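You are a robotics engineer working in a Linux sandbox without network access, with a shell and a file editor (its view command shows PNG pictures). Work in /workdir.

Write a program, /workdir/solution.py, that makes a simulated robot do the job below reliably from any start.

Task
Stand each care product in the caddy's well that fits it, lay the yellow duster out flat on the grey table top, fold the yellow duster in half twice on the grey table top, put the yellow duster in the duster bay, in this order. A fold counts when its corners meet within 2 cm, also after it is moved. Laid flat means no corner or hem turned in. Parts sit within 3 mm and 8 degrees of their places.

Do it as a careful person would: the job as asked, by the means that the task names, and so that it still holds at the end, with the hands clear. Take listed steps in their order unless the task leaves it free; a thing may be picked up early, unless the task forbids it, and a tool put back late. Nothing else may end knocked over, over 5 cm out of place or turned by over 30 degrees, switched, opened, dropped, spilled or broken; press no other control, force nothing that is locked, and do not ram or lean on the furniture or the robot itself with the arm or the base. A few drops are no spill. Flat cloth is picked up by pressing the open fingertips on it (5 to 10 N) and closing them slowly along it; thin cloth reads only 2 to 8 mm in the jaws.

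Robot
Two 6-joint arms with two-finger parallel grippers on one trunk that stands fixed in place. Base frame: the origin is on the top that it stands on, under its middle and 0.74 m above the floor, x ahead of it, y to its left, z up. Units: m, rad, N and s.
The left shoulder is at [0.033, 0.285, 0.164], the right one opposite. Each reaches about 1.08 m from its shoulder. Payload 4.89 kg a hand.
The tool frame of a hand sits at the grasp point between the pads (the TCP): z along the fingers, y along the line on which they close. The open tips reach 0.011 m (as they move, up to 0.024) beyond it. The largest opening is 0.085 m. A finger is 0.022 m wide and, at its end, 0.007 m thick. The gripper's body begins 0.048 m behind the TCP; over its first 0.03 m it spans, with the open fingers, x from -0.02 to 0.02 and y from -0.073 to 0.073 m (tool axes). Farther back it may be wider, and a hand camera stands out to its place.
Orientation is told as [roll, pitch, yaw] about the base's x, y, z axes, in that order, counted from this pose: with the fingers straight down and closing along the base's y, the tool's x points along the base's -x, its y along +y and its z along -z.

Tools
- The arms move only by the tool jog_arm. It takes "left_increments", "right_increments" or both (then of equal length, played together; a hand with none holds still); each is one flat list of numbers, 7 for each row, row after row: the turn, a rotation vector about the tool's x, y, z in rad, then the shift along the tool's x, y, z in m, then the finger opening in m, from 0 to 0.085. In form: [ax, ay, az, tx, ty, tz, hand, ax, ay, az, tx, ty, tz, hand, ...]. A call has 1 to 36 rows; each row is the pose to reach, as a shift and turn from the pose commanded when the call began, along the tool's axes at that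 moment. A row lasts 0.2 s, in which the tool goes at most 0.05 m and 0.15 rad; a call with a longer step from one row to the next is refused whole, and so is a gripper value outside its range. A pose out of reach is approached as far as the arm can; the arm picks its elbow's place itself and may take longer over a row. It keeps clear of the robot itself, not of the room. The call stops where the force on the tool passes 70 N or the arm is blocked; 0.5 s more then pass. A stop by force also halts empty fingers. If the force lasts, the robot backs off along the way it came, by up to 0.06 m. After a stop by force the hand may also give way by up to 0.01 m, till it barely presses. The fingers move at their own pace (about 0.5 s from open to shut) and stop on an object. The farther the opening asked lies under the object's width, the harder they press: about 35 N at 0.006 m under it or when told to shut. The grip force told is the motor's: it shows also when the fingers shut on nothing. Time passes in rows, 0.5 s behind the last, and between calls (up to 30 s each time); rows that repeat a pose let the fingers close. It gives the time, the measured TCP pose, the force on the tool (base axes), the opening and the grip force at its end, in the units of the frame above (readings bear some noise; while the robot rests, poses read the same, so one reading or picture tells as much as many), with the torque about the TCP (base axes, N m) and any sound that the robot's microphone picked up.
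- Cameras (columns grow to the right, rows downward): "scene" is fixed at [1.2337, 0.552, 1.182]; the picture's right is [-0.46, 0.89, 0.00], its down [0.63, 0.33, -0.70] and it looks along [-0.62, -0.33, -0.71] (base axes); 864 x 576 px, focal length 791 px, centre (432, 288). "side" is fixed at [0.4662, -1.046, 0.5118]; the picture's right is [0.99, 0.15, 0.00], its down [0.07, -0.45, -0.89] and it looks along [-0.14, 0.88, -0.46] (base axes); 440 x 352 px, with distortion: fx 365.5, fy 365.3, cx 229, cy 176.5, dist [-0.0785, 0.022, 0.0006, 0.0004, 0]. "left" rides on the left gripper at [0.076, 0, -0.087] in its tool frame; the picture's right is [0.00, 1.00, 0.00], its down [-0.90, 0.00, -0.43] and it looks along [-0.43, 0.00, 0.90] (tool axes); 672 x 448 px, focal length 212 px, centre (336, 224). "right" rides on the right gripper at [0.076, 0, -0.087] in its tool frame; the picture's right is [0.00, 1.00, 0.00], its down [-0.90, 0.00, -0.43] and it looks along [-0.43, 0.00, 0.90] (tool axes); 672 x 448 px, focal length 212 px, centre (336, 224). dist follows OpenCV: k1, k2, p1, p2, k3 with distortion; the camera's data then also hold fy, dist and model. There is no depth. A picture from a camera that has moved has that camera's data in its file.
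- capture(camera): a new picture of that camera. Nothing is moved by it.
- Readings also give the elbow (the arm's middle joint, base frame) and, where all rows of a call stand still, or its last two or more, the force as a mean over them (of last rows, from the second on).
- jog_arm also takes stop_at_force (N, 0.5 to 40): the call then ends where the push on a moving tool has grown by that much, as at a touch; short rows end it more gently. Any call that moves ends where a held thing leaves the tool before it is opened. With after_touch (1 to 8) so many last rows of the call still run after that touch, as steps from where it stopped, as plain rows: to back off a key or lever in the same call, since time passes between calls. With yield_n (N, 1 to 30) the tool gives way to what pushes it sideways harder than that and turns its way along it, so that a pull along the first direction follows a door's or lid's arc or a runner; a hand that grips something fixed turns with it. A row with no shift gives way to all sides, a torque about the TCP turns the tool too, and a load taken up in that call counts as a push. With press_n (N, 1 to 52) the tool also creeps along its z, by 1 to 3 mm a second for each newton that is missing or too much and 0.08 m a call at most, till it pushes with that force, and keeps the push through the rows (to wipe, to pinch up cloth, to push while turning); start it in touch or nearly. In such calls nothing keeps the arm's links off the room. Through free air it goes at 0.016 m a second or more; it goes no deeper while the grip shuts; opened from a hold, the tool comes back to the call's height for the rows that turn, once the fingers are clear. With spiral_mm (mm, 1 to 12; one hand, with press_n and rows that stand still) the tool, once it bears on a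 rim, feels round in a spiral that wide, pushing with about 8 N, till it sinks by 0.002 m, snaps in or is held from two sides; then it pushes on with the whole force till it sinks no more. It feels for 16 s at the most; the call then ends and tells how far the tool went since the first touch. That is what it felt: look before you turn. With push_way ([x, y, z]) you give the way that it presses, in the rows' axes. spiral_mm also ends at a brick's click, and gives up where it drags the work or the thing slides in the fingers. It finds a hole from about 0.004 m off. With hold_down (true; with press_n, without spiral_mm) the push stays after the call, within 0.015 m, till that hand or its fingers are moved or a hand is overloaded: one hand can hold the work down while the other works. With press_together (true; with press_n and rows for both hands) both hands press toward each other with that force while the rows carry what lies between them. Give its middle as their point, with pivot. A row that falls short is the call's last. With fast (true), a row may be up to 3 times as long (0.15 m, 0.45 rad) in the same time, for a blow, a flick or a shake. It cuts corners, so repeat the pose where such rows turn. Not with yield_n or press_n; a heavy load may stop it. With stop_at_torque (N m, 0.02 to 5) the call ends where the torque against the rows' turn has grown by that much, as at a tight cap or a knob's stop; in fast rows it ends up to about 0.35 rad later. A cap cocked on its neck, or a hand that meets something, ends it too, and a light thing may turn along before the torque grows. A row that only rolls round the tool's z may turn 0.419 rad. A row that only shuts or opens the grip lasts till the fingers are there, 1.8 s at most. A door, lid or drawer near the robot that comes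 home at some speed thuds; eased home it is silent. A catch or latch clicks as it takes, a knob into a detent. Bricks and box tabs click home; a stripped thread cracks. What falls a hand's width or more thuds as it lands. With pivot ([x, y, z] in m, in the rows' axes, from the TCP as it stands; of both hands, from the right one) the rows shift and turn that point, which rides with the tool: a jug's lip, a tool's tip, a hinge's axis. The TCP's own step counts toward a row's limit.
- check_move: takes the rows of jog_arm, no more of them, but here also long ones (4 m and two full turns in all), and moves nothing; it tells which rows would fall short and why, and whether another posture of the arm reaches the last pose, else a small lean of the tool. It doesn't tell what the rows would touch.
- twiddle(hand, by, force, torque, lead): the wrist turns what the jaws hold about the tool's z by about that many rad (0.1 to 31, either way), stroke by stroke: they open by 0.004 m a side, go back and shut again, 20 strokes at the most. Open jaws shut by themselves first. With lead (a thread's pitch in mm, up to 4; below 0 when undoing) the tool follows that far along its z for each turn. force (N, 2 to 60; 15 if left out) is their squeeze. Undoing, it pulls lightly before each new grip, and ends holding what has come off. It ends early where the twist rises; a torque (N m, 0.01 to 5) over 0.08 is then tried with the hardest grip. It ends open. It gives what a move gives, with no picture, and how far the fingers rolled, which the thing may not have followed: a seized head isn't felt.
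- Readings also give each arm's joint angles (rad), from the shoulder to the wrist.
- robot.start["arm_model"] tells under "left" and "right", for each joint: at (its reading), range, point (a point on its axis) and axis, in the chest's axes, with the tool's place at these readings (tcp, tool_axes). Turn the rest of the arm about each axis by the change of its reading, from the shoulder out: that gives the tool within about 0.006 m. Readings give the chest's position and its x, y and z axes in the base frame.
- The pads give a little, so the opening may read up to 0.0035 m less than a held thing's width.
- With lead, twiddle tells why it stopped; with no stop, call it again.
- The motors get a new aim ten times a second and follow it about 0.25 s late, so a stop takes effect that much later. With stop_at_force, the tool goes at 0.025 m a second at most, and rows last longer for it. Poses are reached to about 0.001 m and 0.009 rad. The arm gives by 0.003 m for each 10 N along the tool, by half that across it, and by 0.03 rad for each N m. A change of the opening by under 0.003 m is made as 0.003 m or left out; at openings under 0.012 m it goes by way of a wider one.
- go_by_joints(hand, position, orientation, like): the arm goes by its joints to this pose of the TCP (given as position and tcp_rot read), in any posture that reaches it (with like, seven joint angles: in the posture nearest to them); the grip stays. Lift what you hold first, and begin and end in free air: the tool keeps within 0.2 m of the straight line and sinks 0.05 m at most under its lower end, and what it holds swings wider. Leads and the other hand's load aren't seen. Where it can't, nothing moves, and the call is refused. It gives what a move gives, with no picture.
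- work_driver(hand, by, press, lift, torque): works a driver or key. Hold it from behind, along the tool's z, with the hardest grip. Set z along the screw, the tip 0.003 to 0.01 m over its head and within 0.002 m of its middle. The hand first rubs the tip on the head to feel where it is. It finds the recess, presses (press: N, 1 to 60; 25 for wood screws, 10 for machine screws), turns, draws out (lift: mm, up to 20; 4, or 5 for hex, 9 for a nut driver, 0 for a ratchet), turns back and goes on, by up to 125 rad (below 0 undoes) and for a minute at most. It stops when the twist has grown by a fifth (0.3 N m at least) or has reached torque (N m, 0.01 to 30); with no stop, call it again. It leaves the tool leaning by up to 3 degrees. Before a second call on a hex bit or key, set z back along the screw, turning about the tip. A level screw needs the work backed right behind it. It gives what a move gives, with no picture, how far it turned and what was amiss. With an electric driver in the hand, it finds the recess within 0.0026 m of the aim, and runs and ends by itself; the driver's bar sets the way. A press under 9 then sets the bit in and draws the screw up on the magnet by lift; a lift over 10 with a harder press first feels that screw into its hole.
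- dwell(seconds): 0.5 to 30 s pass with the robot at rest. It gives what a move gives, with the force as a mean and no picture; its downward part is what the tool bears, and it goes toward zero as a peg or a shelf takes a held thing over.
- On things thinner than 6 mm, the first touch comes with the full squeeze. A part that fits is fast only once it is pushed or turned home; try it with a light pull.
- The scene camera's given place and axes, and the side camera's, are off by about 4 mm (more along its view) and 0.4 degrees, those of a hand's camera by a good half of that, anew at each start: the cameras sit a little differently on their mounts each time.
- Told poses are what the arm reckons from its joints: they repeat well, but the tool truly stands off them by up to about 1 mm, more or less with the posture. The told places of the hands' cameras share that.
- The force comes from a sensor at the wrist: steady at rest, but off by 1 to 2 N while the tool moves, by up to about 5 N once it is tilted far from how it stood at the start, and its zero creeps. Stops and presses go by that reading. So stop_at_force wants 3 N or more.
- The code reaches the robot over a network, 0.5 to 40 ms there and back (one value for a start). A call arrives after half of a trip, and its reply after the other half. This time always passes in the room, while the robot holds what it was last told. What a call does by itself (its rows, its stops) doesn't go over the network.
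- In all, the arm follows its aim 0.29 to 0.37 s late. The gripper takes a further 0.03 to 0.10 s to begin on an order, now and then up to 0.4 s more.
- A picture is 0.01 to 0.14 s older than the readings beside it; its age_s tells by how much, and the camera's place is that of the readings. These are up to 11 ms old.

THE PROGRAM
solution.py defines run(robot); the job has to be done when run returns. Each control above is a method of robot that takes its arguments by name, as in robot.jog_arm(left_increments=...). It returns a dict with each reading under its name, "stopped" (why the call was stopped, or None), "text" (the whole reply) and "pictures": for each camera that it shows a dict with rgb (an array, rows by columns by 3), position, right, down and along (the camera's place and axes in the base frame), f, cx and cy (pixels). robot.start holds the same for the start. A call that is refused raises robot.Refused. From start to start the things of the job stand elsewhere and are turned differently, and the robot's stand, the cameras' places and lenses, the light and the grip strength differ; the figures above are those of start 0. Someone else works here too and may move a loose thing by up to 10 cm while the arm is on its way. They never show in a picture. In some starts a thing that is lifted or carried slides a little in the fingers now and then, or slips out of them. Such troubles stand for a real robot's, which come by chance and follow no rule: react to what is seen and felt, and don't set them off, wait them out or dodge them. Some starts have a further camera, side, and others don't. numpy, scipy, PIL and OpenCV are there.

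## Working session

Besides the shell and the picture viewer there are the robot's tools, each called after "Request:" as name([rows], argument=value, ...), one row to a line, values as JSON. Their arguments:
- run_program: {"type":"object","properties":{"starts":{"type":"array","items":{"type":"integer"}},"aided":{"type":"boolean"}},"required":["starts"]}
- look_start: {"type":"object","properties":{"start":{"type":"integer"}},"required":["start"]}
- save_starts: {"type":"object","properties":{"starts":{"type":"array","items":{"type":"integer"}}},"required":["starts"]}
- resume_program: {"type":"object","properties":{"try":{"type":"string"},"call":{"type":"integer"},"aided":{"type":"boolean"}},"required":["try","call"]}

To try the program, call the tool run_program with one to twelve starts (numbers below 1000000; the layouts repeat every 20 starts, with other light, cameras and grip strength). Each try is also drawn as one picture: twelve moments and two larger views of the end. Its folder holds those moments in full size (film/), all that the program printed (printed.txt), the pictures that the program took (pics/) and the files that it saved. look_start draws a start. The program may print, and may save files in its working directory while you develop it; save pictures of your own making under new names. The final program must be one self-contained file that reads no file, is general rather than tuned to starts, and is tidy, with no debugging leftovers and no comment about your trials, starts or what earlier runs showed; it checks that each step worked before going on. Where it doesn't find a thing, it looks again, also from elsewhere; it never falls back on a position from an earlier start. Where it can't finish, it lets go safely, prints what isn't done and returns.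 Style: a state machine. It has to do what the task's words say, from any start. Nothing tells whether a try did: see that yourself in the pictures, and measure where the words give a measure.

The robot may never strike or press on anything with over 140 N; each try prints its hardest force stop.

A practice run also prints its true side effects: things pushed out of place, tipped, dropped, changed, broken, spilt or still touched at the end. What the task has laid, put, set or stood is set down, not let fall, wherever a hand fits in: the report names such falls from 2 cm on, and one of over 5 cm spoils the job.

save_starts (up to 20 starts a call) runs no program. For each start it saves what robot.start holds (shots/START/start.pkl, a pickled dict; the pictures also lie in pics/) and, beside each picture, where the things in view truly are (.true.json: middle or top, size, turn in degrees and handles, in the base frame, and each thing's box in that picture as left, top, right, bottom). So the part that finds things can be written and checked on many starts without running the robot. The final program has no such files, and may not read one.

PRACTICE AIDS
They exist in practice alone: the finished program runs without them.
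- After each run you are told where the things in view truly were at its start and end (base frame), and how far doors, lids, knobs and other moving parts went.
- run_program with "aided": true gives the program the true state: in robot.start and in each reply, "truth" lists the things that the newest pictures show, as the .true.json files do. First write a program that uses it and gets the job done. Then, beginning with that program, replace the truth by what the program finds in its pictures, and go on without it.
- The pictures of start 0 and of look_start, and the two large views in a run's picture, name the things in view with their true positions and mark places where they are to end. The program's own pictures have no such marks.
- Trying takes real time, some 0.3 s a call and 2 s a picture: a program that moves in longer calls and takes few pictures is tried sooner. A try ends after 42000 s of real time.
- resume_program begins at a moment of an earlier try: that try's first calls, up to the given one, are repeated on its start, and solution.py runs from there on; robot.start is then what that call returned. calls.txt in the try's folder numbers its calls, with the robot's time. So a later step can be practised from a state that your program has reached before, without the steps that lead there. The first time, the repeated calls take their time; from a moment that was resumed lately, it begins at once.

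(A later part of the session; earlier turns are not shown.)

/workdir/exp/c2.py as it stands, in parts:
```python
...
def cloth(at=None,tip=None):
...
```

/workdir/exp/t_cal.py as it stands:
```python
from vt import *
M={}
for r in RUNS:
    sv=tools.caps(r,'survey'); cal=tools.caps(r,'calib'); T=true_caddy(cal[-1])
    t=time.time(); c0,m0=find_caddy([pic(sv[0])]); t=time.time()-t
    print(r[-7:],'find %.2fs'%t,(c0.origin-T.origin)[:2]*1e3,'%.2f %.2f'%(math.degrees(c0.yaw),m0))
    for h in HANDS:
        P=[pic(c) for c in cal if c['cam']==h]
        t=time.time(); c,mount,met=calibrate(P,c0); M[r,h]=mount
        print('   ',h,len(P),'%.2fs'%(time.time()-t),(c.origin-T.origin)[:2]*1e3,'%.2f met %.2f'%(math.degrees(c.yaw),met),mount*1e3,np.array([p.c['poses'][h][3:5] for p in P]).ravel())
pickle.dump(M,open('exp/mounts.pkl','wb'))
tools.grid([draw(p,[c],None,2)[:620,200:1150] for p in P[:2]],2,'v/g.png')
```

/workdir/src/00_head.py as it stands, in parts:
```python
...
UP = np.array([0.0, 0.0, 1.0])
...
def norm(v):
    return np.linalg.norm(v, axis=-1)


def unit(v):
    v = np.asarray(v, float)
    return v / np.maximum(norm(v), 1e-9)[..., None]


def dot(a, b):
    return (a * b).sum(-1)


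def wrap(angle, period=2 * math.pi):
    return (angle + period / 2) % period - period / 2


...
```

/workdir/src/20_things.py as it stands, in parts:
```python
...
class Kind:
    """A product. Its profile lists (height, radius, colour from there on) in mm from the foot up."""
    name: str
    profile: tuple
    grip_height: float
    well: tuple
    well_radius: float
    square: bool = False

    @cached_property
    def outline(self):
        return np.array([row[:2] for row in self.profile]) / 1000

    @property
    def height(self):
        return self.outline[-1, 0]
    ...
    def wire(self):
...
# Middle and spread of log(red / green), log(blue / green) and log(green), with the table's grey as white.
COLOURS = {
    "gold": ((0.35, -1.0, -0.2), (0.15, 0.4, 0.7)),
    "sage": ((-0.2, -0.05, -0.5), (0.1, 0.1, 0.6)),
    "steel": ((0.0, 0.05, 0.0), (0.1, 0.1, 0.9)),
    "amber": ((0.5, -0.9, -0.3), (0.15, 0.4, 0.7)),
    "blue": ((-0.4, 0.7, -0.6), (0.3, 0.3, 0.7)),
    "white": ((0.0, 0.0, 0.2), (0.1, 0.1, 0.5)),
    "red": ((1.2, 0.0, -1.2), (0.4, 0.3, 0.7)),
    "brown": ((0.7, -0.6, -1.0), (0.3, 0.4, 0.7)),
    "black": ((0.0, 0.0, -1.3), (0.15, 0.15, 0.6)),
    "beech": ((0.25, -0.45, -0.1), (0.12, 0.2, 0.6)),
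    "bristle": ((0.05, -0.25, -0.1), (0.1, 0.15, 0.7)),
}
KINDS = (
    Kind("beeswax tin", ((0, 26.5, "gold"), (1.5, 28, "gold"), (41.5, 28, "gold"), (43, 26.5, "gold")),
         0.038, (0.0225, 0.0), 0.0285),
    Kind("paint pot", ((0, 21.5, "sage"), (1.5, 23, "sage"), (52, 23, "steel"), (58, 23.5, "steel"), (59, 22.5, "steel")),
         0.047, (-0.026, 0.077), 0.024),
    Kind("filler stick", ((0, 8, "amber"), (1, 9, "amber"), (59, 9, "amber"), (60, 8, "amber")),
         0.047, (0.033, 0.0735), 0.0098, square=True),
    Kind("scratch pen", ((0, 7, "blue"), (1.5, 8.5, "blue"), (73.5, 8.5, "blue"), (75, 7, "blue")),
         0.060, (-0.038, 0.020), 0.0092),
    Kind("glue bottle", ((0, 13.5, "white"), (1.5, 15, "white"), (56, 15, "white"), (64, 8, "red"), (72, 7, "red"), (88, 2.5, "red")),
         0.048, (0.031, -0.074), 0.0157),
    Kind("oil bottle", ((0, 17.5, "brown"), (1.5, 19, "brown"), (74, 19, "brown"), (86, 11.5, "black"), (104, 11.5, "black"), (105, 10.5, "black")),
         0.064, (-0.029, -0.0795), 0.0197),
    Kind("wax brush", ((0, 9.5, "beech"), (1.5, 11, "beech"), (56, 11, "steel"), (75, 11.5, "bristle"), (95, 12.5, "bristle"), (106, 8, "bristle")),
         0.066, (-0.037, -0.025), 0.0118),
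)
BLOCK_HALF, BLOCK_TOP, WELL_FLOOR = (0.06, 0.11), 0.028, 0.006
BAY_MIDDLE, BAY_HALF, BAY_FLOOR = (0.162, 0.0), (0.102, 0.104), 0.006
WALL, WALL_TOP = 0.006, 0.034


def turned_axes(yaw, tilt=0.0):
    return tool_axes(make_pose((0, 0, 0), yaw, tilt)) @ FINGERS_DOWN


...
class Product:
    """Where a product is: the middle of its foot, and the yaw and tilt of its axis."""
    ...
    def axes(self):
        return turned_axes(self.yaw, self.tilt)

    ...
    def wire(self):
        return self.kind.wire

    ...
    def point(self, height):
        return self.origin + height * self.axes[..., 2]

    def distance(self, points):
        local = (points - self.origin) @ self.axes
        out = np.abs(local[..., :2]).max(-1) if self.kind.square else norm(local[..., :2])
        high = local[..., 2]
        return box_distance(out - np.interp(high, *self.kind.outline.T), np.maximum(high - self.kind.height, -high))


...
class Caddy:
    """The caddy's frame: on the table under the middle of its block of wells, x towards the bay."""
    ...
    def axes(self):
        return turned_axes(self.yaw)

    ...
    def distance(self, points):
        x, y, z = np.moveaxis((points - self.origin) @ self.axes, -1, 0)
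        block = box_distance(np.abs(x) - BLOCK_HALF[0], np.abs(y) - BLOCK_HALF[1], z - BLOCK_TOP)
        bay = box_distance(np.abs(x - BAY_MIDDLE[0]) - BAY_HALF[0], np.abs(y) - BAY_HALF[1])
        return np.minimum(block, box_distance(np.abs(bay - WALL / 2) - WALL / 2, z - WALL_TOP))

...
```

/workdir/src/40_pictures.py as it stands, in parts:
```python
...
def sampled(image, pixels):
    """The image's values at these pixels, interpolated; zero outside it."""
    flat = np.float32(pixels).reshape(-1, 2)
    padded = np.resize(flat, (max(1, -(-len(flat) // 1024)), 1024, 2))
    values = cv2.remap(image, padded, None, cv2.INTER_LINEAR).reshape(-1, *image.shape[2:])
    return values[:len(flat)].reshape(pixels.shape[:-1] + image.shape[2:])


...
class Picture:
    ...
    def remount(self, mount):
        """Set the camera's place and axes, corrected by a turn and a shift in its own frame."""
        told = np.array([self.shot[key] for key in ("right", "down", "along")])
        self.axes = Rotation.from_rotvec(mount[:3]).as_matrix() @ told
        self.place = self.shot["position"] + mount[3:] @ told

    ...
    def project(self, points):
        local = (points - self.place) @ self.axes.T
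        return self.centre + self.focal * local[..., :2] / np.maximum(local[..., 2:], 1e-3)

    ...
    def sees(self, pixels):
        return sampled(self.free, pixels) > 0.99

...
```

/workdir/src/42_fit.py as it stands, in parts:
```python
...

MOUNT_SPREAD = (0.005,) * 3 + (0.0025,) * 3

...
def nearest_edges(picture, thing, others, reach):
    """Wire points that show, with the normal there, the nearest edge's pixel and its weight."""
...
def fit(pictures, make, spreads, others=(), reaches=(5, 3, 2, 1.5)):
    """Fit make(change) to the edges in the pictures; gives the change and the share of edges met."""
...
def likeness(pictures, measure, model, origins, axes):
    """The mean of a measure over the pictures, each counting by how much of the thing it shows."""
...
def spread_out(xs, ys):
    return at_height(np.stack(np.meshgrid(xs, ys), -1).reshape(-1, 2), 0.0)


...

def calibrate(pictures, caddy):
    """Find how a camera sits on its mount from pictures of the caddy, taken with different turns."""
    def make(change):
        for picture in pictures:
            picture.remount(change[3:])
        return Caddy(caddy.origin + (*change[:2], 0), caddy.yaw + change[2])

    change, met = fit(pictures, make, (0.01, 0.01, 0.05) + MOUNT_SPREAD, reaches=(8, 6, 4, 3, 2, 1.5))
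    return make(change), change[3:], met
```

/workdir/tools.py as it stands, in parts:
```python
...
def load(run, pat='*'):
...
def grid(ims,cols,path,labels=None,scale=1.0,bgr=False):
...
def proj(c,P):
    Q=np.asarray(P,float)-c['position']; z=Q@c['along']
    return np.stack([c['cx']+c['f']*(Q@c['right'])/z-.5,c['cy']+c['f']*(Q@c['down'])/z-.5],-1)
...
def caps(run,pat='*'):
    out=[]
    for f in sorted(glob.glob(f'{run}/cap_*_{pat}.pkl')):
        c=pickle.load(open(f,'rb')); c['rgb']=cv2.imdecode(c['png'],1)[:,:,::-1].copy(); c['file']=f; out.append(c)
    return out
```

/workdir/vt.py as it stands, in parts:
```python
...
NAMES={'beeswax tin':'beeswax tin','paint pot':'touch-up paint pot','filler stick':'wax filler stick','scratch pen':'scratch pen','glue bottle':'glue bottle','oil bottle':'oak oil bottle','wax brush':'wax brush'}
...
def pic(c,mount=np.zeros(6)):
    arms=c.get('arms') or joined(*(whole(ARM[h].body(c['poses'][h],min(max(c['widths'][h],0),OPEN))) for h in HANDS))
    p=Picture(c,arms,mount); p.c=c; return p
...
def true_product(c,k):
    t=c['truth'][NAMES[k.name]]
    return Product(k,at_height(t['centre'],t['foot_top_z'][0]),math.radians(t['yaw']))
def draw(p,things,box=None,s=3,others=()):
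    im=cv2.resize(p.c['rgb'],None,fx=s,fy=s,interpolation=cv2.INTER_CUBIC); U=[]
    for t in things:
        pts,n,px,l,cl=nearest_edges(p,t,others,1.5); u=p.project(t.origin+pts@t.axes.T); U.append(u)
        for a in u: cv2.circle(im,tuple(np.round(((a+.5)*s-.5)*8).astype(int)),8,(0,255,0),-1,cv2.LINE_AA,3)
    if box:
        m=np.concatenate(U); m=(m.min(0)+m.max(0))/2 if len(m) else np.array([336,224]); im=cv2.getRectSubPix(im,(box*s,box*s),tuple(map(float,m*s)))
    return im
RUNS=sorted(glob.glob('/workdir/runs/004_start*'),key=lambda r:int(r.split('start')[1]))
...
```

```bash
cd /workdir; python3 - <<'E'
import re
s=open('src/20_things.py').read()
for a,b in [("(0.0225, 0.0), 0.0285","(0.023, 0.0), 0.0285"),("(0.033, 0.0735), 0.0098","(0.033, 0.074), 0.0096"),("(-0.038, 0.020), 0.0092","(-0.038, 0.020), 0.009"),("(0.031, -0.074), 0.0157","(0.031, -0.0738), 0.0155"),("(-0.029, -0.0795), 0.0197","(-0.029, -0.0798), 0.0195"),("(-0.037, -0.025), 0.0118","(-0.037, -0.025), 0.0115"),("(0.06, 0.11), 0.028, 0.006","(0.06, 0.11), 0.0275, 0.006"),("0.006, 0.034","0.006, 0.0345")]:
    assert a in s,a; s=s.replace(a,b)
open('src/20_things.py','w').write(s)
s=open('src/42_fit.py').read()
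a=s.index('def calibrate')
s=s[:a]+'''def calibrate(pictures, caddy):
    """Find how a camera sits on its mount from pictures of the caddy, taken with different turns.

    Each picture may be a little off by itself, as the arm is in each posture.
    """
    def make(change):
        for picture, own in zip(pictures, change[9:].reshape(-1, 3)):
            picture.remount(change[3:9] + (0, 0, 0, *own))
        return Caddy(caddy.origin + (*change[:2], 0), caddy.yaw + change[2])

    spreads = (0.01, 0.01, 0.05) + MOUNT_SPREAD + (0.001,) * 3 * len(pictures)
    change, met = fit(pictures, make, spreads, reaches=(8, 6, 4, 3, 2, 1.5))
    return make(change), change[3:9], met


'''
open('src/42_fit.py','w').write(s)
E
python3 exp/t_cal.py | cut -c1-100 | grep -v find
cat > exp/t_prof.py <<'E'
from vt import *
M=pickle.load(open('exp/mounts.pkl','rb'))
def views(k):
    V=[]
    for r in RUNS:
        for c in tools.caps(r):
            if c['cam']=='scene' or NAMES[k.name] not in c['seen'] or c['tag'].split()[0] not in ('hover','around','lifted','survey','extra'): continue
            if c['truth'][NAMES[k.name]]['tilt']>1: continue
            T=true_product(c,k); d=T.middle-c['position']; u=tools.proj(c,T.middle)
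            if norm(d)>.30 or d@c['along']<.06 or not(40<u[0]<630 and 30<u[1]<330) or T.origin[1]>.1: continue
            p=pic(c,M[r,c['cam']]); p.T=T; p.others=[true_product(c,o) for o in KINDS if o is not k and NAMES[o.name] in c['truth']]
            if p.sees(u[None])[0] or c['tag'].endswith(k.name): V.append(p)
    V.sort(key=lambda p:-norm((p.T.middle-p.place)[:2])/norm(p.T.middle-p.place)**2)
    return V[:22]+V[22::max(1,(len(V)-22)//14)][:14]
ims=[]
for k in [KINDS[int(i)] for i in sys.argv[1]]:
    P=views(k); g0=np.array([r[:2] for r in k.profile],float).ravel(); g=g0.copy(); sg=np.tile([3.,1.],len(g)//2); sg[0]=sg[-2]=1e-3; sg[1]=sg[-1]=.7; sg[2]=.7
    mk=lambda g:replace(k,profile=tuple((g[2*i],g[2*i+1],r[2]) for i,r in enumerate(k.profile)))
    for it,reach in enumerate((4,3,2,2,1.5,1.5)):
        K=mk(g); W=K.wire; A=np.diag(1/sg**2); b=(g-g0)/sg**2; rms=[];mets=[]
        dW=[mk(g+1e-4*e).wire.points for e in np.eye(len(g))]; dW=np.array([(d-W.points)/1e-4 if d.shape==W.points.shape else 0*W.points for d in dW])
        for p in P:
            make=lambda ch:Product(K,p.T.origin+ch[:3],p.T.yaw+ch[3])
            ch,met=fit([p],make,(.002,.002,.001,.02*k.square+1e-6),p.others,(4,3,reach)); T=p.F=make(ch); mets.append(met)
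            pts,n,px,l,cl=nearest_edges(p,T,p.others,reach); idx=[int(np.argmin(norm(W.points-q))) for q in pts]
            if len(idx)<8: continue
            f=lambda q,o=0:dot(p.project(T.origin+o+q@T.axes.T)-px,n); m=f(pts); w=l*cl/(1+(3*m/reach)**2)
            Jg=np.column_stack([(f(pts+1e-3*d[idx])-m)/1e-3 for d in dW]); Jc=np.column_stack([(f(pts,1e-5*e)-m)/1e-5 for e in np.eye(3)])
            Hc=np.linalg.inv((Jc.T*w)@Jc+np.diag([1/.002**2]*2+[1/.001**2])); Pj=lambda X:X-Jc@(Hc@((Jc.T*w)@X))
            A+=(Jg.T*w)@Pj(Jg); b+=(Jg.T*w)@Pj(m); rms.append(np.sqrt((w*m*m).sum()/w.sum()))
        g=g-np.linalg.solve(A,b)
    print(k.name,len(P),'rms %.2f met %.2f'%(np.mean(rms),np.mean(mets)),g.reshape(-1,2).round(1).tolist(),'off',np.std([p.F.origin-p.T.origin for p in P],0)*1e3,flush=True)
    for p in P[0:9:3]+[p for p in P if p.c['tag'].endswith(k.name)][:1]: ims.append(cv2.resize(draw(p,[p.F],140,3,p.others),(330,330),interpolation=cv2.INTER_AREA))
tools.grid(ims,6,'v/g.png',None,1)
E
time python3 exp/t_prof.py 0123456
```

```text
    left 3 0.21s [-1.29 -1.74] 0.58 met 1.00 [ 3.61 -7.59  9.81 -1.21 -1.54 -0.25] [-0.    0.   -1.5
    right 3 0.21s [ 0.74 -0.08] -0.10 met 0.98 [ 2.77  2.61 -2.5  -2.59  0.44 -1.82] [ 0.    0.    1
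    left 3 0.21s [ 0.02 -0.62] 0.02 met 0.99 [-4.23 -0.79 -1.09 -1.41 -0.72  2.25] [-0.    0.    1.5
    right 3 0.21s [ 1.62 -0.36] -0.35 met 0.99 [-2.85  3.41 -4.96  2.72  0.99  1.78] [ 0.53  0.   -1
    left 3 0.21s [-0.44 -0.83] 0.17 met 0.96 [-1.53 -1.31 -0.91 -2.1   1.03 -4.56] [-0.    0.    1.5
    right 3 0.21s [ 1.53 -0.48] 0.25 met 0.99 [ 1.66 -1.06 -0.45  0.89  0.81 -0.69] [ 0.    0.    3.
    left 3 0.21s [0.26 0.29] -0.05 met 0.96 [ 1.54  0.31  0.47  1.64  2.09 -6.37] [-0.    0.    1.57
    right 3 0.21s [-0.44  0.55] -0.03 met 0.97 [-0.14 -1.27 -2.32  2.27  2.37 -0.64] [-0.    0.    3
    left 3 0.21s [ 0.38 -0.62] 0.07 met 0.96 [-2.96  0.71  0.64  1.72  0.59 -5.  ] [-0.   -0.    1.5
    right 3 0.21s [ 0.89 -0.06] -0.08 met 0.99 [-3.03  2.97 -6.67  0.89  0.64 -0.4 ] [-0.52  0.    2
    left 3 0.21s [ 1.09 -0.13] 0.11 met 0.99 [-5.56 -0.3  -0.39 -1.14  1.25  1.75] [-0.    0.    1.5
    right 3 0.22s [0.55 1.46] -0.23 met 0.97 [-0.19  2.4  -6.25  1.16  0.45 -2.27] [ 0.52  0.   -1.0
    left 3 0.21s [-0.23  0.69] -0.05 met 0.95 [-2.06 -1.66 -0.62  0.6  -0.6  -2.  ] [-0.    0.   -1.
    right 3 0.21s [-0.53 -0.25] -0.11 met 0.98 [ 0.57 -1.72 -3.22 -0.67  0.46  0.24] [-0.    0.   -1
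    left 3 0.21s [-0.22 -0.79] 0.08 met 0.97 [-1.2  -0.27 -0.29 -1.12  2.9  -1.06] [-0.    0.    1.5
    right 3 0.21s [1.5  0.06] 0.02 met 0.97 [ 0.96  1.75 -0.71 -0.99  1.91  3.18] [ 0.    0.    3.14
    left 3 0.21s [-0.16  0.88] 0.04 met 0.98 [-5.89 -5.68 -2.67 -0.19  1.24 -1.48] [-0.    0.    1.5
    right 3 0.21s [ 0.08 -0.88] -0.67 met 0.98 [ 0.29  7.33 -9.19  1.61 -0.75  1.62] [-0.52  0.    2
    left 3 0.21s [-0.22  0.81] -0.06 met 0.99 [-2.89  1.33  0.47 -0.46 -1.1   3.17] [-0.    0.   -1.
    right 3 0.21s [-1.39  0.22] 0.17 met 0.98 [ 0.04  0.02  1.39 -3.19  2.1   0.95] [-0.52  0.    2.
    left 3 0.21s [ 0.37 -0.85] 0.05 met 0.99 [-4.13 -3.27 -1.45  0.74 -0.48 -0.38] [ 0.   -0.    1.5
    right 3 0.21s [1.19 0.23] -0.34 met 0.98 [-2.96  8.46 -6.51  0.11  0.23 -1.93] [-0.53  0.    2.1
    left 3 0.21s [0.42 1.34] 0.09 met 0.96 [ 0.42  2.28  0.93 -0.93  2.18 -5.2 ] [0.   0.   1.57 0. 
    right 3 0.21s [-0.69  0.41] 0.05 met 0.95 [-1.18 -1.2  -0.61 -0.62  1.06 -3.99] [ 0.    0.    3.
beeswax tin 36 rms 0.32 met 0.81 [[0.0, 26.5], [0.9, 27.7], [40.2, 28.3], [43.0, 26.3]] off [1.   0.7  0.43]
paint pot 36 rms 0.33 met 0.82 [[0.0, 21.0], [3.0, 22.9], [51.0, 23.2], [58.3, 23.3], [59.0, 23.2]] off [1.04 0.86 0.47]
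filler stick 36 rms 0.32 met 0.78 [[0.0, 7.9], [0.9, 8.8], [58.9, 8.8], [60.0, 7.8]] off [0.73 1.01 0.33]
scratch pen 36 rms 0.26 met 0.87 [[0.0, 6.9], [1.6, 8.1], [72.8, 8.3], [75.0, 7.0]] off [0.97 1.1  0.54]
glue bottle 36 rms 0.27 met 0.86 [[-0.0, 14.0], [1.9, 15.3], [54.5, 15.2], [63.1, 7.9], [72.1, 7.7], [88.0, 2.8]] off [0.84 0.82 0.38]
oil bottle 36 rms 0.34 met 0.84 [[0.0, 17.2], [1.4, 18.5], [74.5, 18.7], [88.4, 12.0], [101.8, 12.2], [105.0, 11.7]] off [0.73 1.   0.7 ]
wax brush 36 rms 0.32 met 0.84 [[-0.0, 9.6], [0.9, 10.8], [59.2, 11.2], [77.6, 11.5], [98.2, 12.3], [106.0, 9.0]] off [1.   0.73 0.44]
real	1m12.615s
user	1m11.539s
sys	0m1.356s
```

View /workdir/v/g.png

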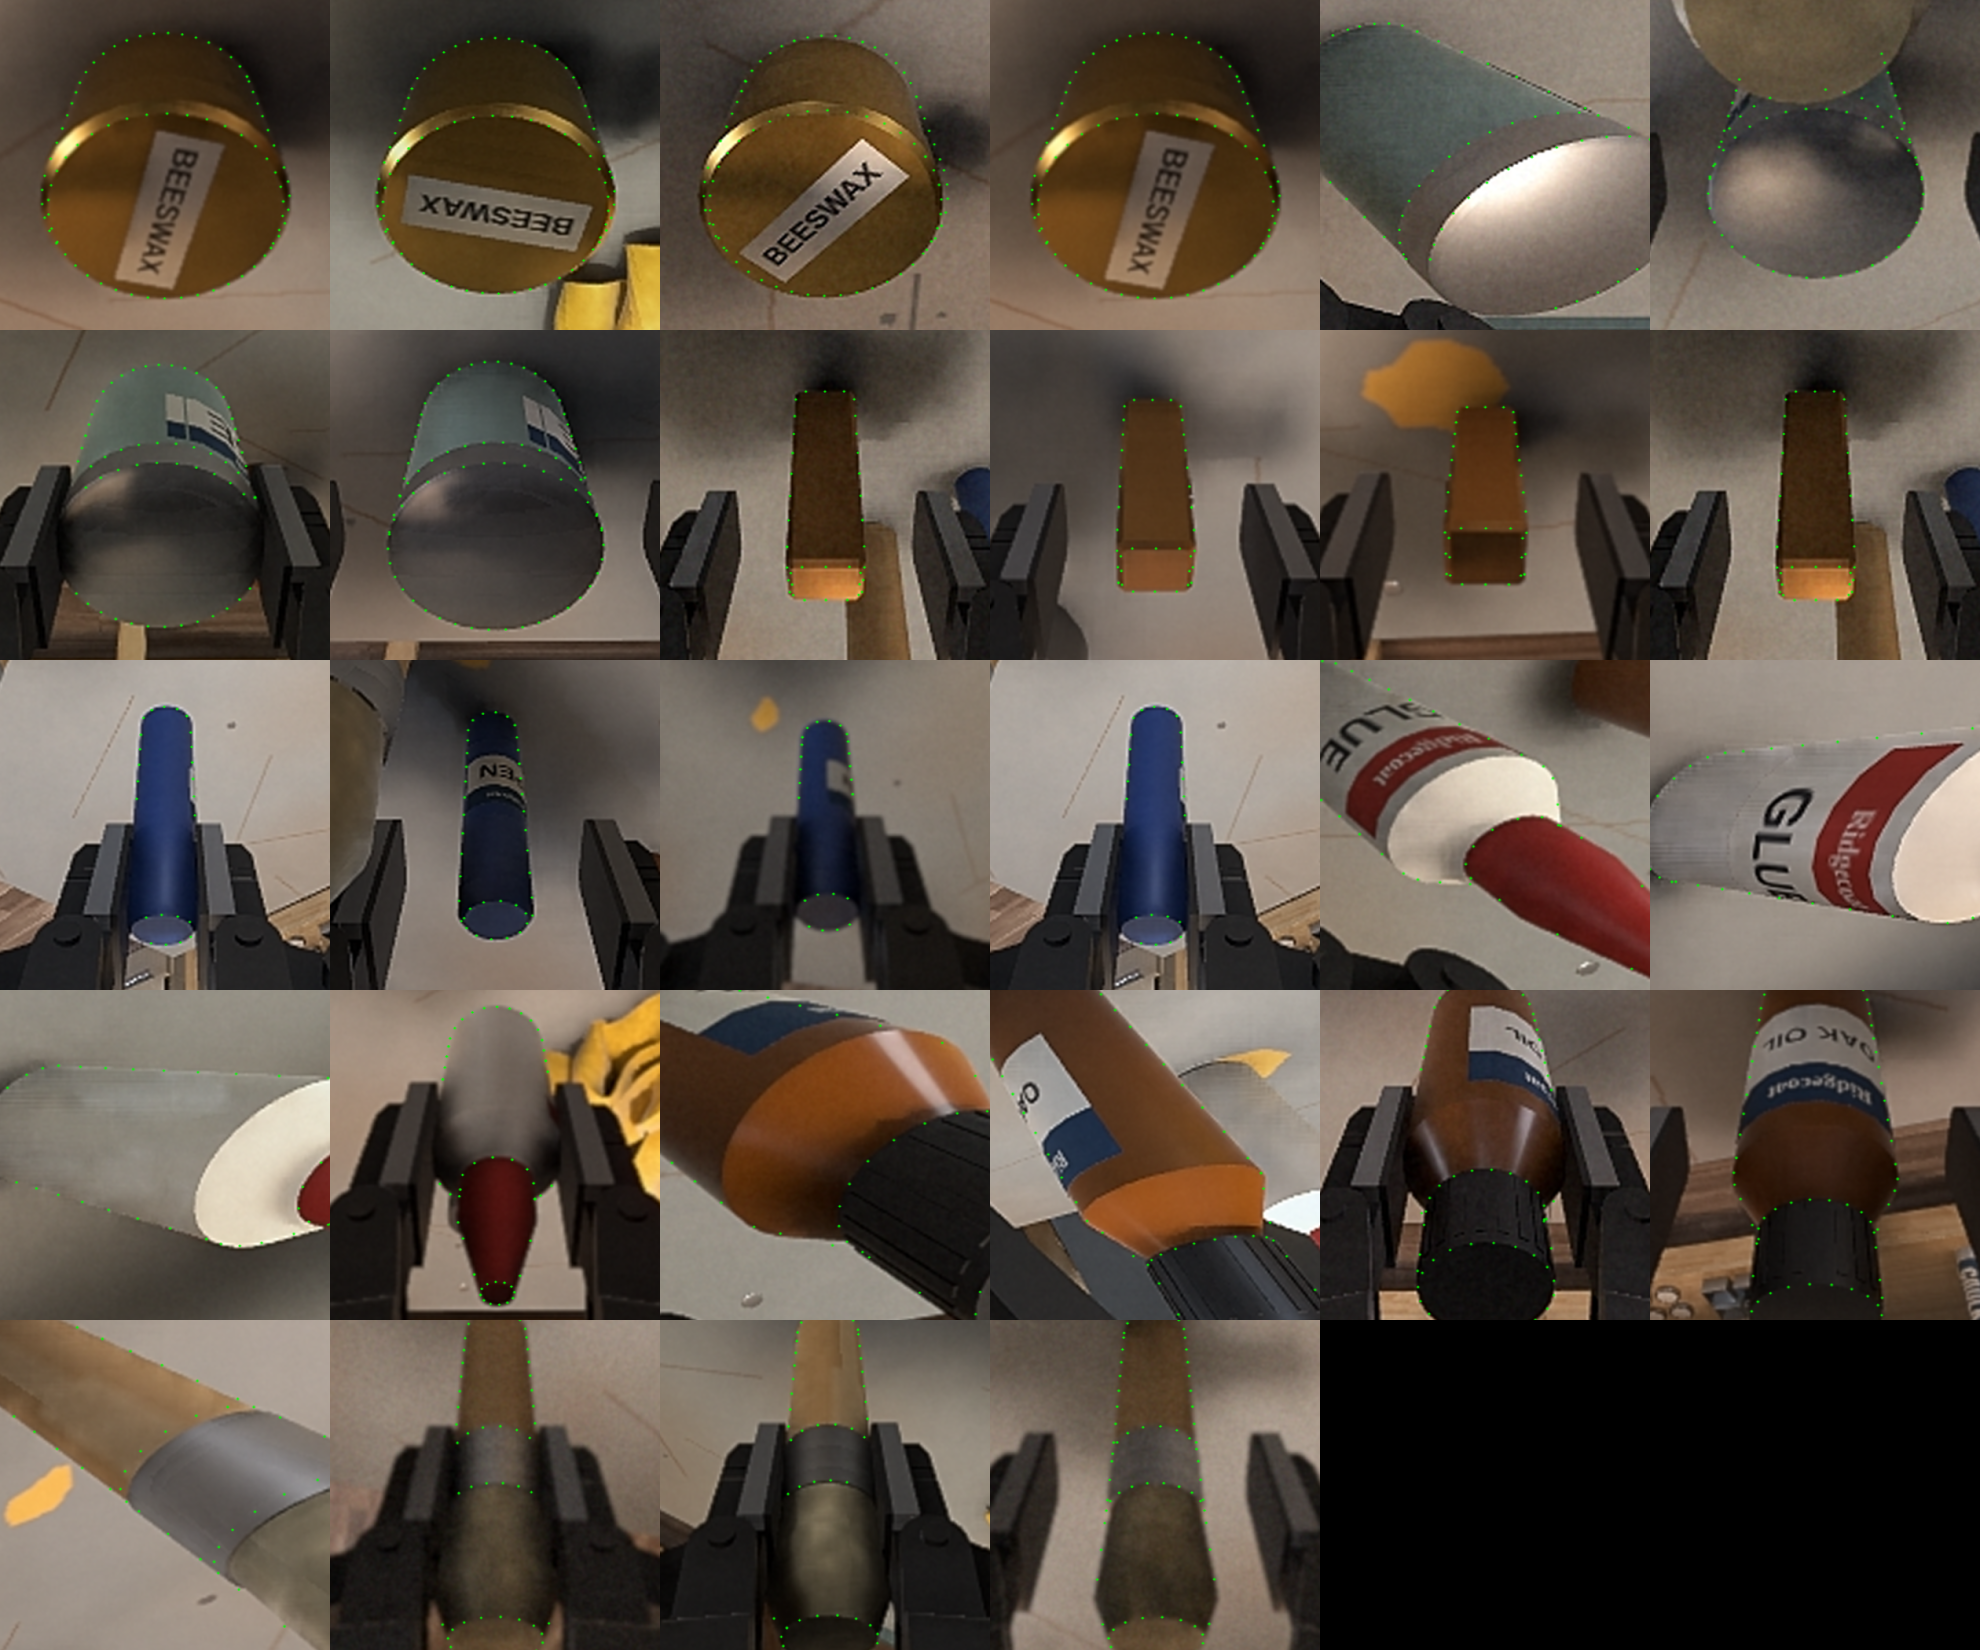

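```bash
cd /workdir; python3 - <<'E'
s=open('src/20_things.py').read()
a=s.index('KINDS = ('); b=s.index('BLOCK_HALF, BLOCK_TOP')
s=s[:a]+'''KINDS = (
    Kind("beeswax tin", 0.038, (0.023, 0.0), 0.0285,
         ((0, 26.5, "gold"), (1, 27.7, "gold"), (40.5, 28.1, "gold"), (43, 26.3, "gold"))),
    Kind("paint pot", 0.047, (-0.026, 0.077), 0.024,
         ((0, 21.2, "sage"), (2.5, 23, "sage"), (51, 23.2, "steel"), (59, 23.3, "steel"))),
    Kind("filler stick", 0.047, (0.033, 0.074), 0.0096,
         ((0, 7.9, "amber"), (1, 8.9, "amber"), (59, 8.9, "amber"), (60, 7.9, "amber")), square=True),
    Kind("scratch pen", 0.060, (-0.038, 0.020), 0.009,
         ((0, 7, "blue"), (1.5, 8.2, "blue"), (73, 8.3, "blue"), (75, 7, "blue"))),
    Kind("glue bottle", 0.046, (0.031, -0.0738), 0.0155,
         ((0, 13.8, "white"), (1.8, 15.1, "white"), (54.5, 15.1, "white"), (63, 7.8, "red"),
          (72, 7.7, "red"), (88, 2.8, "red"))),
    Kind("oil bottle", 0.064, (-0.029, -0.0798), 0.0195,
         ((0, 17.3, "brown"), (1.5, 18.7, "brown"), (74.5, 18.8, "brown"), (88.4, 12, "black"),
          (102, 12.2, "black"), (105, 11.5, "black"))),
    Kind("wax brush", 0.068, (-0.037, -0.025), 0.0115,
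         ((0, 9.6, "beech"), (1, 10.9, "beech"), (59, 11.2, "steel"), (77.5, 11.5, "bristle"),
          (98, 12.3, "bristle"), (106, 9, "bristle"))),
)
'''+s[b:]
s=s.replace('''    name: str
    profile: tuple
    grip_height: float
    well: tuple
    well_radius: float
''','''    name: str
    grip_height: float
    well: tuple
    well_radius: float
    profile: tuple
''')
open('src/20_things.py','w').write(s)
s=open('src/42_fit.py').read()
s=s.replace("change[9:].reshape(-1, 3)","change[9:].reshape(-1, 6)").replace("change[3:9] + (0, 0, 0, *own)","change[3:9] + own").replace("(0.001,) * 3 * len(pictures)","POSTURE_SPREAD * len(pictures)").replace("MOUNT_SPREAD = (0.005,) * 3 + (0.0025,) * 3","MOUNT_SPREAD = (0.004,) * 3 + (0.003,) * 3\nPOSTURE_SPREAD = (0.002,) * 3 + (0.0008,) * 3")
open('src/42_fit.py','w').write(s)
E
python3 exp/t_cal.py | cut -c1-88 | grep -v find | paste - -
cat > exp/t_col.py <<'E'
from vt import *
M=pickle.load(open('exp/mounts.pkl','rb'))
D={}
for r in RUNS:
    for c in tools.caps(r):
        if c['cam']=='scene' or c['tag'].split()[0] not in ('hover','survey','extra'): continue
        p=pic(c,M[r,c['cam']])
        for k in KINDS:
            if NAMES[k.name] not in c['seen'] or c['truth'][NAMES[k.name]]['tilt']>1: continue
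            T=true_product(c,k)
            if T.origin[1]>.1: continue
            pts,nr,col=k.skin; P=T.origin+pts@T.axes.T; d=unit(p.place-P); w=dot(nr@T.axes.T,d); ok=(w>.35*norm(nr))&p.sees(p.project(P))
            for t,ww,cc in zip(sampled(p.tints,p.project(P))[ok],w[ok]/w[w>0].sum(),col[ok]): D.setdefault(list(COLOURS)[cc],[]).append([*t,ww])
for n,v in D.items():
    v=np.array(v); o=[]
    for j in range(3):
        i=np.argsort(v[:,j]); cw=np.cumsum(v[i,3])/v[:,3].sum(); o.append(np.interp([.1,.25,.5,.75,.9],cw,v[i,j]))
    print('%8s'%n,len(v),*o)
E
python3 exp/t_col.py
```

```text
    left 3 0.25s [-0.79 -1.71] 0.06 met 1.00 [ 2.76 -2.4   1.99 -0.68 -1.35 -0.06] [-0. 	    right 3 0.24s [ 0.96 -0.2 ] 0.05 met 0.99 [ 1.76  1.47 -0.42 -2.83  0.6  -1.83] [ 0.
    left 3 0.25s [-0.37 -0.74] 0.05 met 0.99 [-2.73 -0.81 -0.55 -1.47 -1.07  2.07] [-0. 	    right 3 0.26s [ 1.39 -0.44] -0.04 met 0.99 [-1.82  0.99 -0.5   2.58  0.82  1.73] [ 0
    left 3 0.25s [-0.54 -0.74] 0.17 met 0.96 [-1.13 -1.12 -0.66 -2.1   1.04 -4.72] [-0. 	    right 3 0.24s [ 1.32 -0.47] 0.26 met 0.99 [ 1.94 -0.75 -0.3   1.04  0.71 -0.75] [ 0.
    left 3 0.24s [0.18 0.44] -0.05 met 0.96 [ 1.79  0.57  0.44  1.78  2.12 -6.55] [-0.  	    right 3 0.25s [-0.83  0.62] 0.14 met 0.98 [ 0.59 -1.04  0.16  2.64  2.21 -0.71] [-0.
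    left 3 0.25s [-0.71 -0.53] 0.11 met 0.92 [-2.49  6.07  3.08  3.05  0.21 -5.15] [-0. 	    right 3 0.25s [0.51 0.21] 0.26 met 0.99 [-1.84 -0.32 -1.91  0.52  0.33 -0.53] [-0.52
    left 3 0.25s [ 0.85 -0.14] 0.11 met 0.99 [-4.57 -0.37 -0.29 -1.19  1.13  1.64] [-0. 	    right 3 0.24s [0.26 1.37] 0.06 met 0.98 [ 0.41 -0.27 -2.05  0.87  0.31 -2.43] [ 0.52
    left 3 0.25s [-0.31  0.84] -0.05 met 0.95 [-1.79 -1.75 -0.78  0.53 -0.67 -2.09] [-0.	    right 3 0.25s [-0.55 -0.39] -0.06 met 0.98 [ 0.42 -1.71 -2.02 -0.68  0.5   0.23] [-0
    left 3 0.25s [-0.41 -0.81] 0.10 met 0.97 [-0.82  0.19  0.03 -0.96  2.93 -1.13] [-0. 	    right 3 0.25s [ 1.39 -0.06] 0.06 met 0.98 [ 1.12  1.45  0.06 -0.99  1.88  3.23] [ 0.
    left 3 0.26s [-0.45  0.51] 0.04 met 0.98 [-4.68 -4.51 -2.12 -0.11  1.07 -1.69] [-0. 	    right 3 0.25s [-0.16 -1.09] -0.16 met 0.99 [ 0.7   3.29 -1.44  1.22 -0.88  1.58] [-0
    left 3 0.25s [-0.25  0.89] -0.05 met 0.99 [-2.98  0.97  0.41 -0.51 -1.06  3.23] [-0.	    right 3 0.25s [-1.17 -0.01] 0.11 met 0.98 [-0.51  0.84  0.61 -3.19  2.36  1.02] [-0.
    left 3 0.25s [-0.29 -0.86] 0.03 met 0.99 [-2.95 -3.63 -1.66  0.6  -0.8  -0.81] [ 0. 	    right 3 0.25s [0.95 0.12] 0.09 met 0.98 [-2.47  4.45 -0.28 -0.35  0.15 -2.05] [-0.53
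    left 3 0.25s [0.3  1.26] 0.09 met 0.96 [ 0.73  2.21  1.   -0.89  2.16 -5.39] [0.   0	    right 3 0.24s [-0.92  0.34] 0.05 met 0.95 [-0.55 -0.58 -0.35 -0.45  0.91 -4.16] [ 0.
    gold 1156 [-0.06  0.02  0.16  0.25  0.28] [-0.75 -0.7  -0.52 -0.07  0.02] [-0.66 -0.46  0.13  0.41  0.56]
    blue 1125 [-0.34 -0.29 -0.21 -0.11 -0.06] [0.19 0.31 0.44 0.53 0.58] [-1.18 -1.04 -0.84 -0.22 -0.  ]
   white 1049 [-0.04 -0.02  0.01  0.03  0.06] [-0.06 -0.03 -0.01  0.01  0.04] [-0.35 -0.16  0.03  0.37  0.51]
     red 631 [0.46 0.85 1.   1.06 1.12] [-0.12 -0.08 -0.05 -0.02  0.01] [-1.33 -1.19 -1.06 -0.94 -0.64]
   brown 1210 [-0.    0.26  0.42  0.5   0.57] [-0.91 -0.65 -0.43 -0.18  0.02] [-1.26 -1.11 -0.95 -0.66 -0.25]
   black 586 [0.01 0.02 0.04 0.06 0.1 ] [-0.06 -0.03 -0.01  0.01  0.04] [-1.54 -1.41 -0.78 -0.48 -0.17]
   steel 1169 [-0.07 -0.03  0.    0.03  0.05] [-0.03 -0.01  0.02  0.05  0.08] [-0.58 -0.36  0.06  0.36  0.53]
   amber 1124 [0.24 0.29 0.33 0.36 0.39] [-0.63 -0.58 -0.52 -0.48 -0.42] [-0.85 -0.7  -0.54 -0.21  0.21]
   beech 633 [0.13 0.16 0.19 0.21 0.23] [-0.36 -0.33 -0.3  -0.26 -0.21] [-0.7  -0.54 -0.39 -0.29 -0.21]
 bristle 924 [0.01 0.04 0.07 0.1  0.11] [-0.24 -0.22 -0.2  -0.15 -0.1 ] [-0.44 -0.23  0.01  0.31  0.42]
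    sage 267 [-0.16 -0.13 -0.1  -0.06 -0.02] [-0.09 -0.07 -0.03  0.02  0.05] [-0.82 -0.58 -0.43 -0.33 -0.24]
```

```bash
cd /workdir; python3 - <<'E'
s=open('src/20_things.py').read()
a=s.index('COLOURS = {'); b=s.index('KINDS = (')
s=s[:a]+'''COLOURS = {
    "gold": ((0.2, -0.6, 0.0), (0.13, 0.25, 0.7)),
    "sage": ((-0.11, -0.03, -0.45), (0.06, 0.09, 0.5)),
    "steel": ((0.0, 0.02, 0.0), (0.08, 0.08, 0.8)),
    "amber": ((0.33, -0.52, -0.4), (0.1, 0.16, 0.65)),
    "blue": ((-0.22, 0.44, -0.7), (0.2, 0.2, 0.8)),
    "white": ((0.0, 0.0, 0.1), (0.07, 0.07, 0.55)),
    "red": ((0.95, -0.05, -1.05), (0.33, 0.16, 0.6)),
    "brown": ((0.45, -0.5, -0.95), (0.17, 0.33, 0.5)),
    "black": ((0.04, 0.0, -1.1), (0.1, 0.1, 0.6)),
    "beech": ((0.19, -0.3, -0.4), (0.08, 0.11, 0.5)),
    "bristle": ((0.07, -0.19, 0.0), (0.08, 0.09, 0.7)),
}
'''+s[b:]
open('src/20_things.py','w').write(s)
E
cat > src/43_products.py <<'E'
def colour_likeness(picture, skin, origins, axes):
    """For many placings of a product: the area with the right colour, that in view, and all of it."""
    points, normals, colours = skin
    eyes = unit(np.einsum("ni,nij->nj", picture.place - origins, axes) - points.mean(0))
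    areas = eyes @ normals.T
    placing, index = np.nonzero(areas > 0.3 * norm(normals))
    pixels = picture.project(origins[placing] + np.einsum("nij,nj->ni", axes[placing], points[index]))
    middle, spread = np.moveaxis(np.array(list(COLOURS.values()))[colours[index]], 1, 0)
    off = (sampled(picture.tints, pixels) - middle) / spread
    area, seen = areas[placing, index], picture.sees(pixels)
    return np.array([np.bincount(placing, values, len(origins))
                     for values in (area * seen * np.exp(-dot(off, off) / 4), area * seen, area)])


def product_likeness(pictures, product):
    """How well edges and colours speak for each of a product's placings, from 0 to 1."""
    kind, origins = product.kind, np.reshape(product.origin, (-1, 3))
    axes = np.broadcast_to(product.axes, (len(origins), 3, 3))
    colour = likeness(pictures, colour_likeness, kind.skin, origins, axes)
    likely = np.argsort(-colour)[:6000]
    edges = np.zeros(len(origins))
    edges[likely] = likeness(pictures, edge_likeness, kind.wire, origins[likely], axes[likely])
    return np.sqrt(np.maximum(edges, 0) * colour)


def fit_product(pictures, product, others, slack=0.0):
    """Fit a standing or lying product; with slack it may rest higher and aslant, as on cloth."""
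    half = product.kind.height / 2

    def make(change):
        yaw, tilt = product.yaw + change[3], product.tilt + change[4]
        return Product(product.kind, product.middle + change[:3] - half * turned_axes(yaw, tilt)[:, 2], yaw, tilt)

    turns = product.kind.square or not product.upright
    spreads = (0.005, 0.005, 0.0005 + 0.01 * slack, 0.2 if turns else 1e-6, 1e-6 + 0.2 * slack)
    change, met = fit(pictures, make, spreads, others)
    return make(change), met


def busy(pictures, points):
    """Which of these points have edges around them in most of the pictures that show them."""
    votes = 0
    for picture in pictures:
        pixels = picture.project(points)
        edges = cv2.dilate(np.uint8(norm(picture.grain) > 0.25), np.ones((19, 19), np.uint8))
        votes = votes + picture.sees(pixels) * (sampled(edges, pixels) - 0.6)
    return votes > 0


def sightings(pictures, kind, places, lying, others=()):
    """The best few (likeness, product) for a kind that stands or lies on one of these places."""
    places = places[busy(pictures, places + (kind.radius if lying else kind.height) * UP)]
    yaws = np.arange(24) * math.pi / 12 if lying else np.arange(4 if kind.square else 1) * math.pi / 8
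    tilt = math.pi / 2 if lying else 0.0
    yaws, middles = np.repeat(yaws, len(places)), np.tile(places, (len(yaws), 1))
    middles[:, 2] += kind.radius if lying else kind.height / 2
    for other in others:
        vacant = other.distance(middles) > 0.5 * kind.radius
        yaws, middles = yaws[vacant], middles[vacant]
    if not len(yaws):
        return []
    origins = middles - kind.height / 2 * turned_axes(yaws, tilt)[..., 2]
    scores, found = product_likeness(pictures, Product(kind, origins, yaws, tilt)), []
    while len(found) < 4 and scores.max() > 0.1:
        best = scores.argmax()
        product, met = fit_product(pictures, Product(kind, origins[best], yaws[best], tilt), others)
        found.append((product_likeness(pictures, product)[0] * math.sqrt(met), product))
        scores[(norm(middles - middles[best]) < 0.015) & (np.cos(yaws - yaws[best]) > 0)] = 0
    return found


E
cat > exp/t_find.py <<'E'
from vt import *
M=pickle.load(open('exp/mounts.pkl','rb'))
places=spread_out(np.arange(.02,.62,.005),np.arange(-.70,.15,.005))
for r in RUNS:
    C=[c for c in tools.caps(r,'survey') if c['cam']=='right']
    P=[pic(c,M[r,c['cam']]) for c in C]; t=time.time(); out=[]
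    for k in KINDS:
        T=true_product(tools.caps(r,'calib')[0] if NAMES[k.name] not in C[-1]['truth'] else C[-1],k); F=sightings(P,k,places,False)
        good=[(s,p) for s,p in F if norm(p.origin-T.origin)<.008]; bad=[(s,p) for s,p in F if norm(p.origin-T.origin)>=.02]
        g=max(good,key=lambda f:f[0],default=None); b=max(bad,key=lambda f:f[0],default=None); n=sum(p.sees(p.project(T.middle)[None])[0] for p in P)
        out.append('%.2f/%.2f n%d e%.1f'%(g[0] if g else 0,b[0] if b else 0,n,norm(g[1].origin-T.origin)*1e3 if g else 99)+(' %d'%math.degrees(wrap(g[1].yaw-T.yaw,math.pi/2)) if k.square and g else ''))
    print(r[-7:],'%.1fs'%(time.time()-t),' | '.join(out),flush=True)
E
python3 exp/t_find.py
```

```text
_start0 4.6s 0.49/0.24 n3 e1.6 | 0.52/0.23 n2 e0.7 | 0.53/0.31 n1 e1.3 -1 | 0.69/0.09 n3 e1.4 | 0.59/0.17 n2 e1.3 | 0.53/0.18 n3 e1.3 | 0.62/0.20 n2 e0.9
_start1 4.6s 0.59/0.27 n2 e2.9 | 0.62/0.22 n3 e3.1 | 0.52/0.30 n3 e1.8 2 | 0.62/0.13 n2 e1.8 | 0.58/0.22 n3 e2.8 | 0.59/0.18 n2 e2.2 | 0.61/0.21 n2 e2.2
_start2 4.6s 0.51/0.24 n3 e2.1 | 0.54/0.19 n3 e2.5 | 0.61/0.27 n3 e1.3 3 | 0.59/0.15 n2 e2.5 | 0.51/0.20 n2 e2.9 | 0.58/0.17 n3 e1.6 | 0.27/0.21 n1 e6.1
_start3 4.4s 0.56/0.21 n2 e1.8 | 0.53/0.21 n2 e0.9 | 0.00/0.34 n2 e99.0 | 0.64/0.14 n2 e1.0 | 0.57/0.20 n3 e1.2 | 0.53/0.16 n3 e0.6 | 0.65/0.20 n2 e0.7
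_start4 4.6s 0.44/0.23 n2 e0.7 | 0.53/0.19 n3 e1.4 | 0.59/0.27 n3 e1.8 -1 | 0.58/0.11 n2 e1.0 | 0.46/0.18 n3 e1.3 | 0.60/0.18 n1 e2.1 | 0.59/0.19 n2 e0.6
_start5 4.5s 0.59/0.21 n3 e1.3 | 0.56/0.18 n3 e1.6 | 0.56/0.25 n2 e0.4 2 | 0.68/0.12 n3 e1.7 | 0.37/0.20 n2 e1.9 | 0.44/0.18 n2 e1.8 | 0.58/0.23 n3 e1.3
_start6 4.5s 0.51/0.23 n2 e1.4 | 0.37/0.15 n1 e0.7 | 0.57/0.23 n2 e1.3 4 | 0.62/0.13 n3 e0.9 | 0.45/0.21 n2 e1.8 | 0.53/0.17 n3 e1.1 | 0.67/0.14 n3 e0.8
_start7 4.4s 0.59/0.22 n3 e2.5 | 0.48/0.12 n3 e2.3 | 0.55/0.33 n3 e2.1 2 | 0.62/0.14 n3 e2.1 | 0.44/0.20 n2 e1.1 | 0.47/0.17 n3 e2.8 | 0.60/0.17 n2 e2.0
_start9 4.5s 0.47/0.20 n3 e2.4 | 0.50/0.22 n2 e2.3 | 0.59/0.27 n2 e2.1 6 | 0.61/0.13 n2 e1.2 | 0.61/0.20 n3 e3.0 | 0.49/0.17 n3 e1.2 | 0.62/0.22 n3 e2.4
start12 4.7s 0.41/0.21 n3 e1.9 | 0.49/0.23 n1 e1.9 | 0.51/0.38 n2 e2.8 0 | 0.66/0.10 n3 e2.0 | 0.49/0.19 n2 e2.5 | 0.57/0.17 n3 e2.8 | 0.60/0.19 n2 e2.1
start14 4.7s 0.53/0.29 n2 e1.5 | 0.51/0.19 n3 e2.5 | 0.46/0.29 n2 e0.7 1 | 0.63/0.16 n2 e1.6 | 0.60/0.19 n3 e1.3 | 0.45/0.20 n2 e2.5 | 0.62/0.19 n2 e1.8
start15 4.6s 0.49/0.24 n2 e0.9 | 0.29/0.21 n1 e1.2 | 0.54/0.32 n2 e1.6 0 | 0.58/0.08 n3 e1.0 | 0.53/0.18 n2 e1.1 | 0.43/0.17 n3 e1.9 | 0.62/0.16 n2 e1.7
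```

```bash
cd /workdir; cat > exp/t_f2.py <<'E'
from vt import *
M=pickle.load(open('exp/mounts.pkl','rb'))
places=spread_out(np.arange(.02,.62,.005),np.arange(-.70,.15,.005)); ims=[];lab=[]
for s,ki in ((3,2),(12,2),(7,2),(2,6)):
    r='/workdir/runs/004_start%d'%s; k=KINDS[ki]
    C=[c for c in tools.caps(r,'survey') if c['cam']=='right']; P=[pic(c,M[r,c['cam']]) for c in C]
    T=true_product(C[-1],k); F=sightings(P,k,places,False); print(T.origin,product_likeness(P,T),busy(P,T.point(k.height)[None]),[(round(a,2),b.origin) for a,b in F])
    for p in P:
        im=cv2.resize(p.c['rgb'],None,fx=1.6,fy=1.6)
        for j,(a,b) in enumerate(F+[(0,T)]): cv2.circle(im,tuple((p.project(b.middle)*1.6).astype(int)),14,(0,255,0) if b is T else (0,0,255),1); cv2.putText(im,'%.2f'%a,tuple((p.project(b.middle)*1.6+12).astype(int)),0,.4,(0,0,255))
        ims.append(im[:440,150:900])
tools.grid(ims,3,'v/g.png',None,.85)
E
python3 exp/t_f2.py
```

```text
[ 0.55 -0.23  0.  ] [0.4] [ True] [(np.float64(0.32), array([ 0.11, -0.68,  0.  ])), (np.float64(0.32), array([ 0.11, -0.7 , -0.  ])), (np.float64(0.34), array([ 0.14, -0.64, -0.  ])), (np.float64(0.27), array([ 0.13, -0.67,  0.  ]))]
[ 0.5  -0.04  0.  ] [0.51] [ True] [(np.float64(0.51), array([ 0.5 , -0.04,  0.  ])), (np.float64(0.38), array([ 0.09, -0.7 , -0.  ])), (np.float64(0.31), array([ 0.13, -0.64, -0.  ])), (np.float64(0.36), array([ 0.09, -0.69,  0.  ]))]
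[ 0.48 -0.25  0.  ] [0.62] [ True] [(np.float64(0.55), array([ 0.48, -0.25,  0.  ])), (np.float64(0.33), array([ 0.14, -0.64, -0.  ])), (np.float64(0.3), array([ 0.11, -0.69, -0.  ])), (np.float64(0.29), array([ 0.12, -0.67, -0.  ]))]
[ 0.18 -0.35  0.  ] [0.49] [False] [(np.float64(0.27), array([ 0.19, -0.35, -0.  ])), (np.float64(0.21), array([ 0.15, -0.64, -0.  ])), (np.float64(0.19), array([ 0.13, -0.67,  0.  ])), (np.float64(0.18), array([ 0.13, -0.69,  0.  ]))]
```

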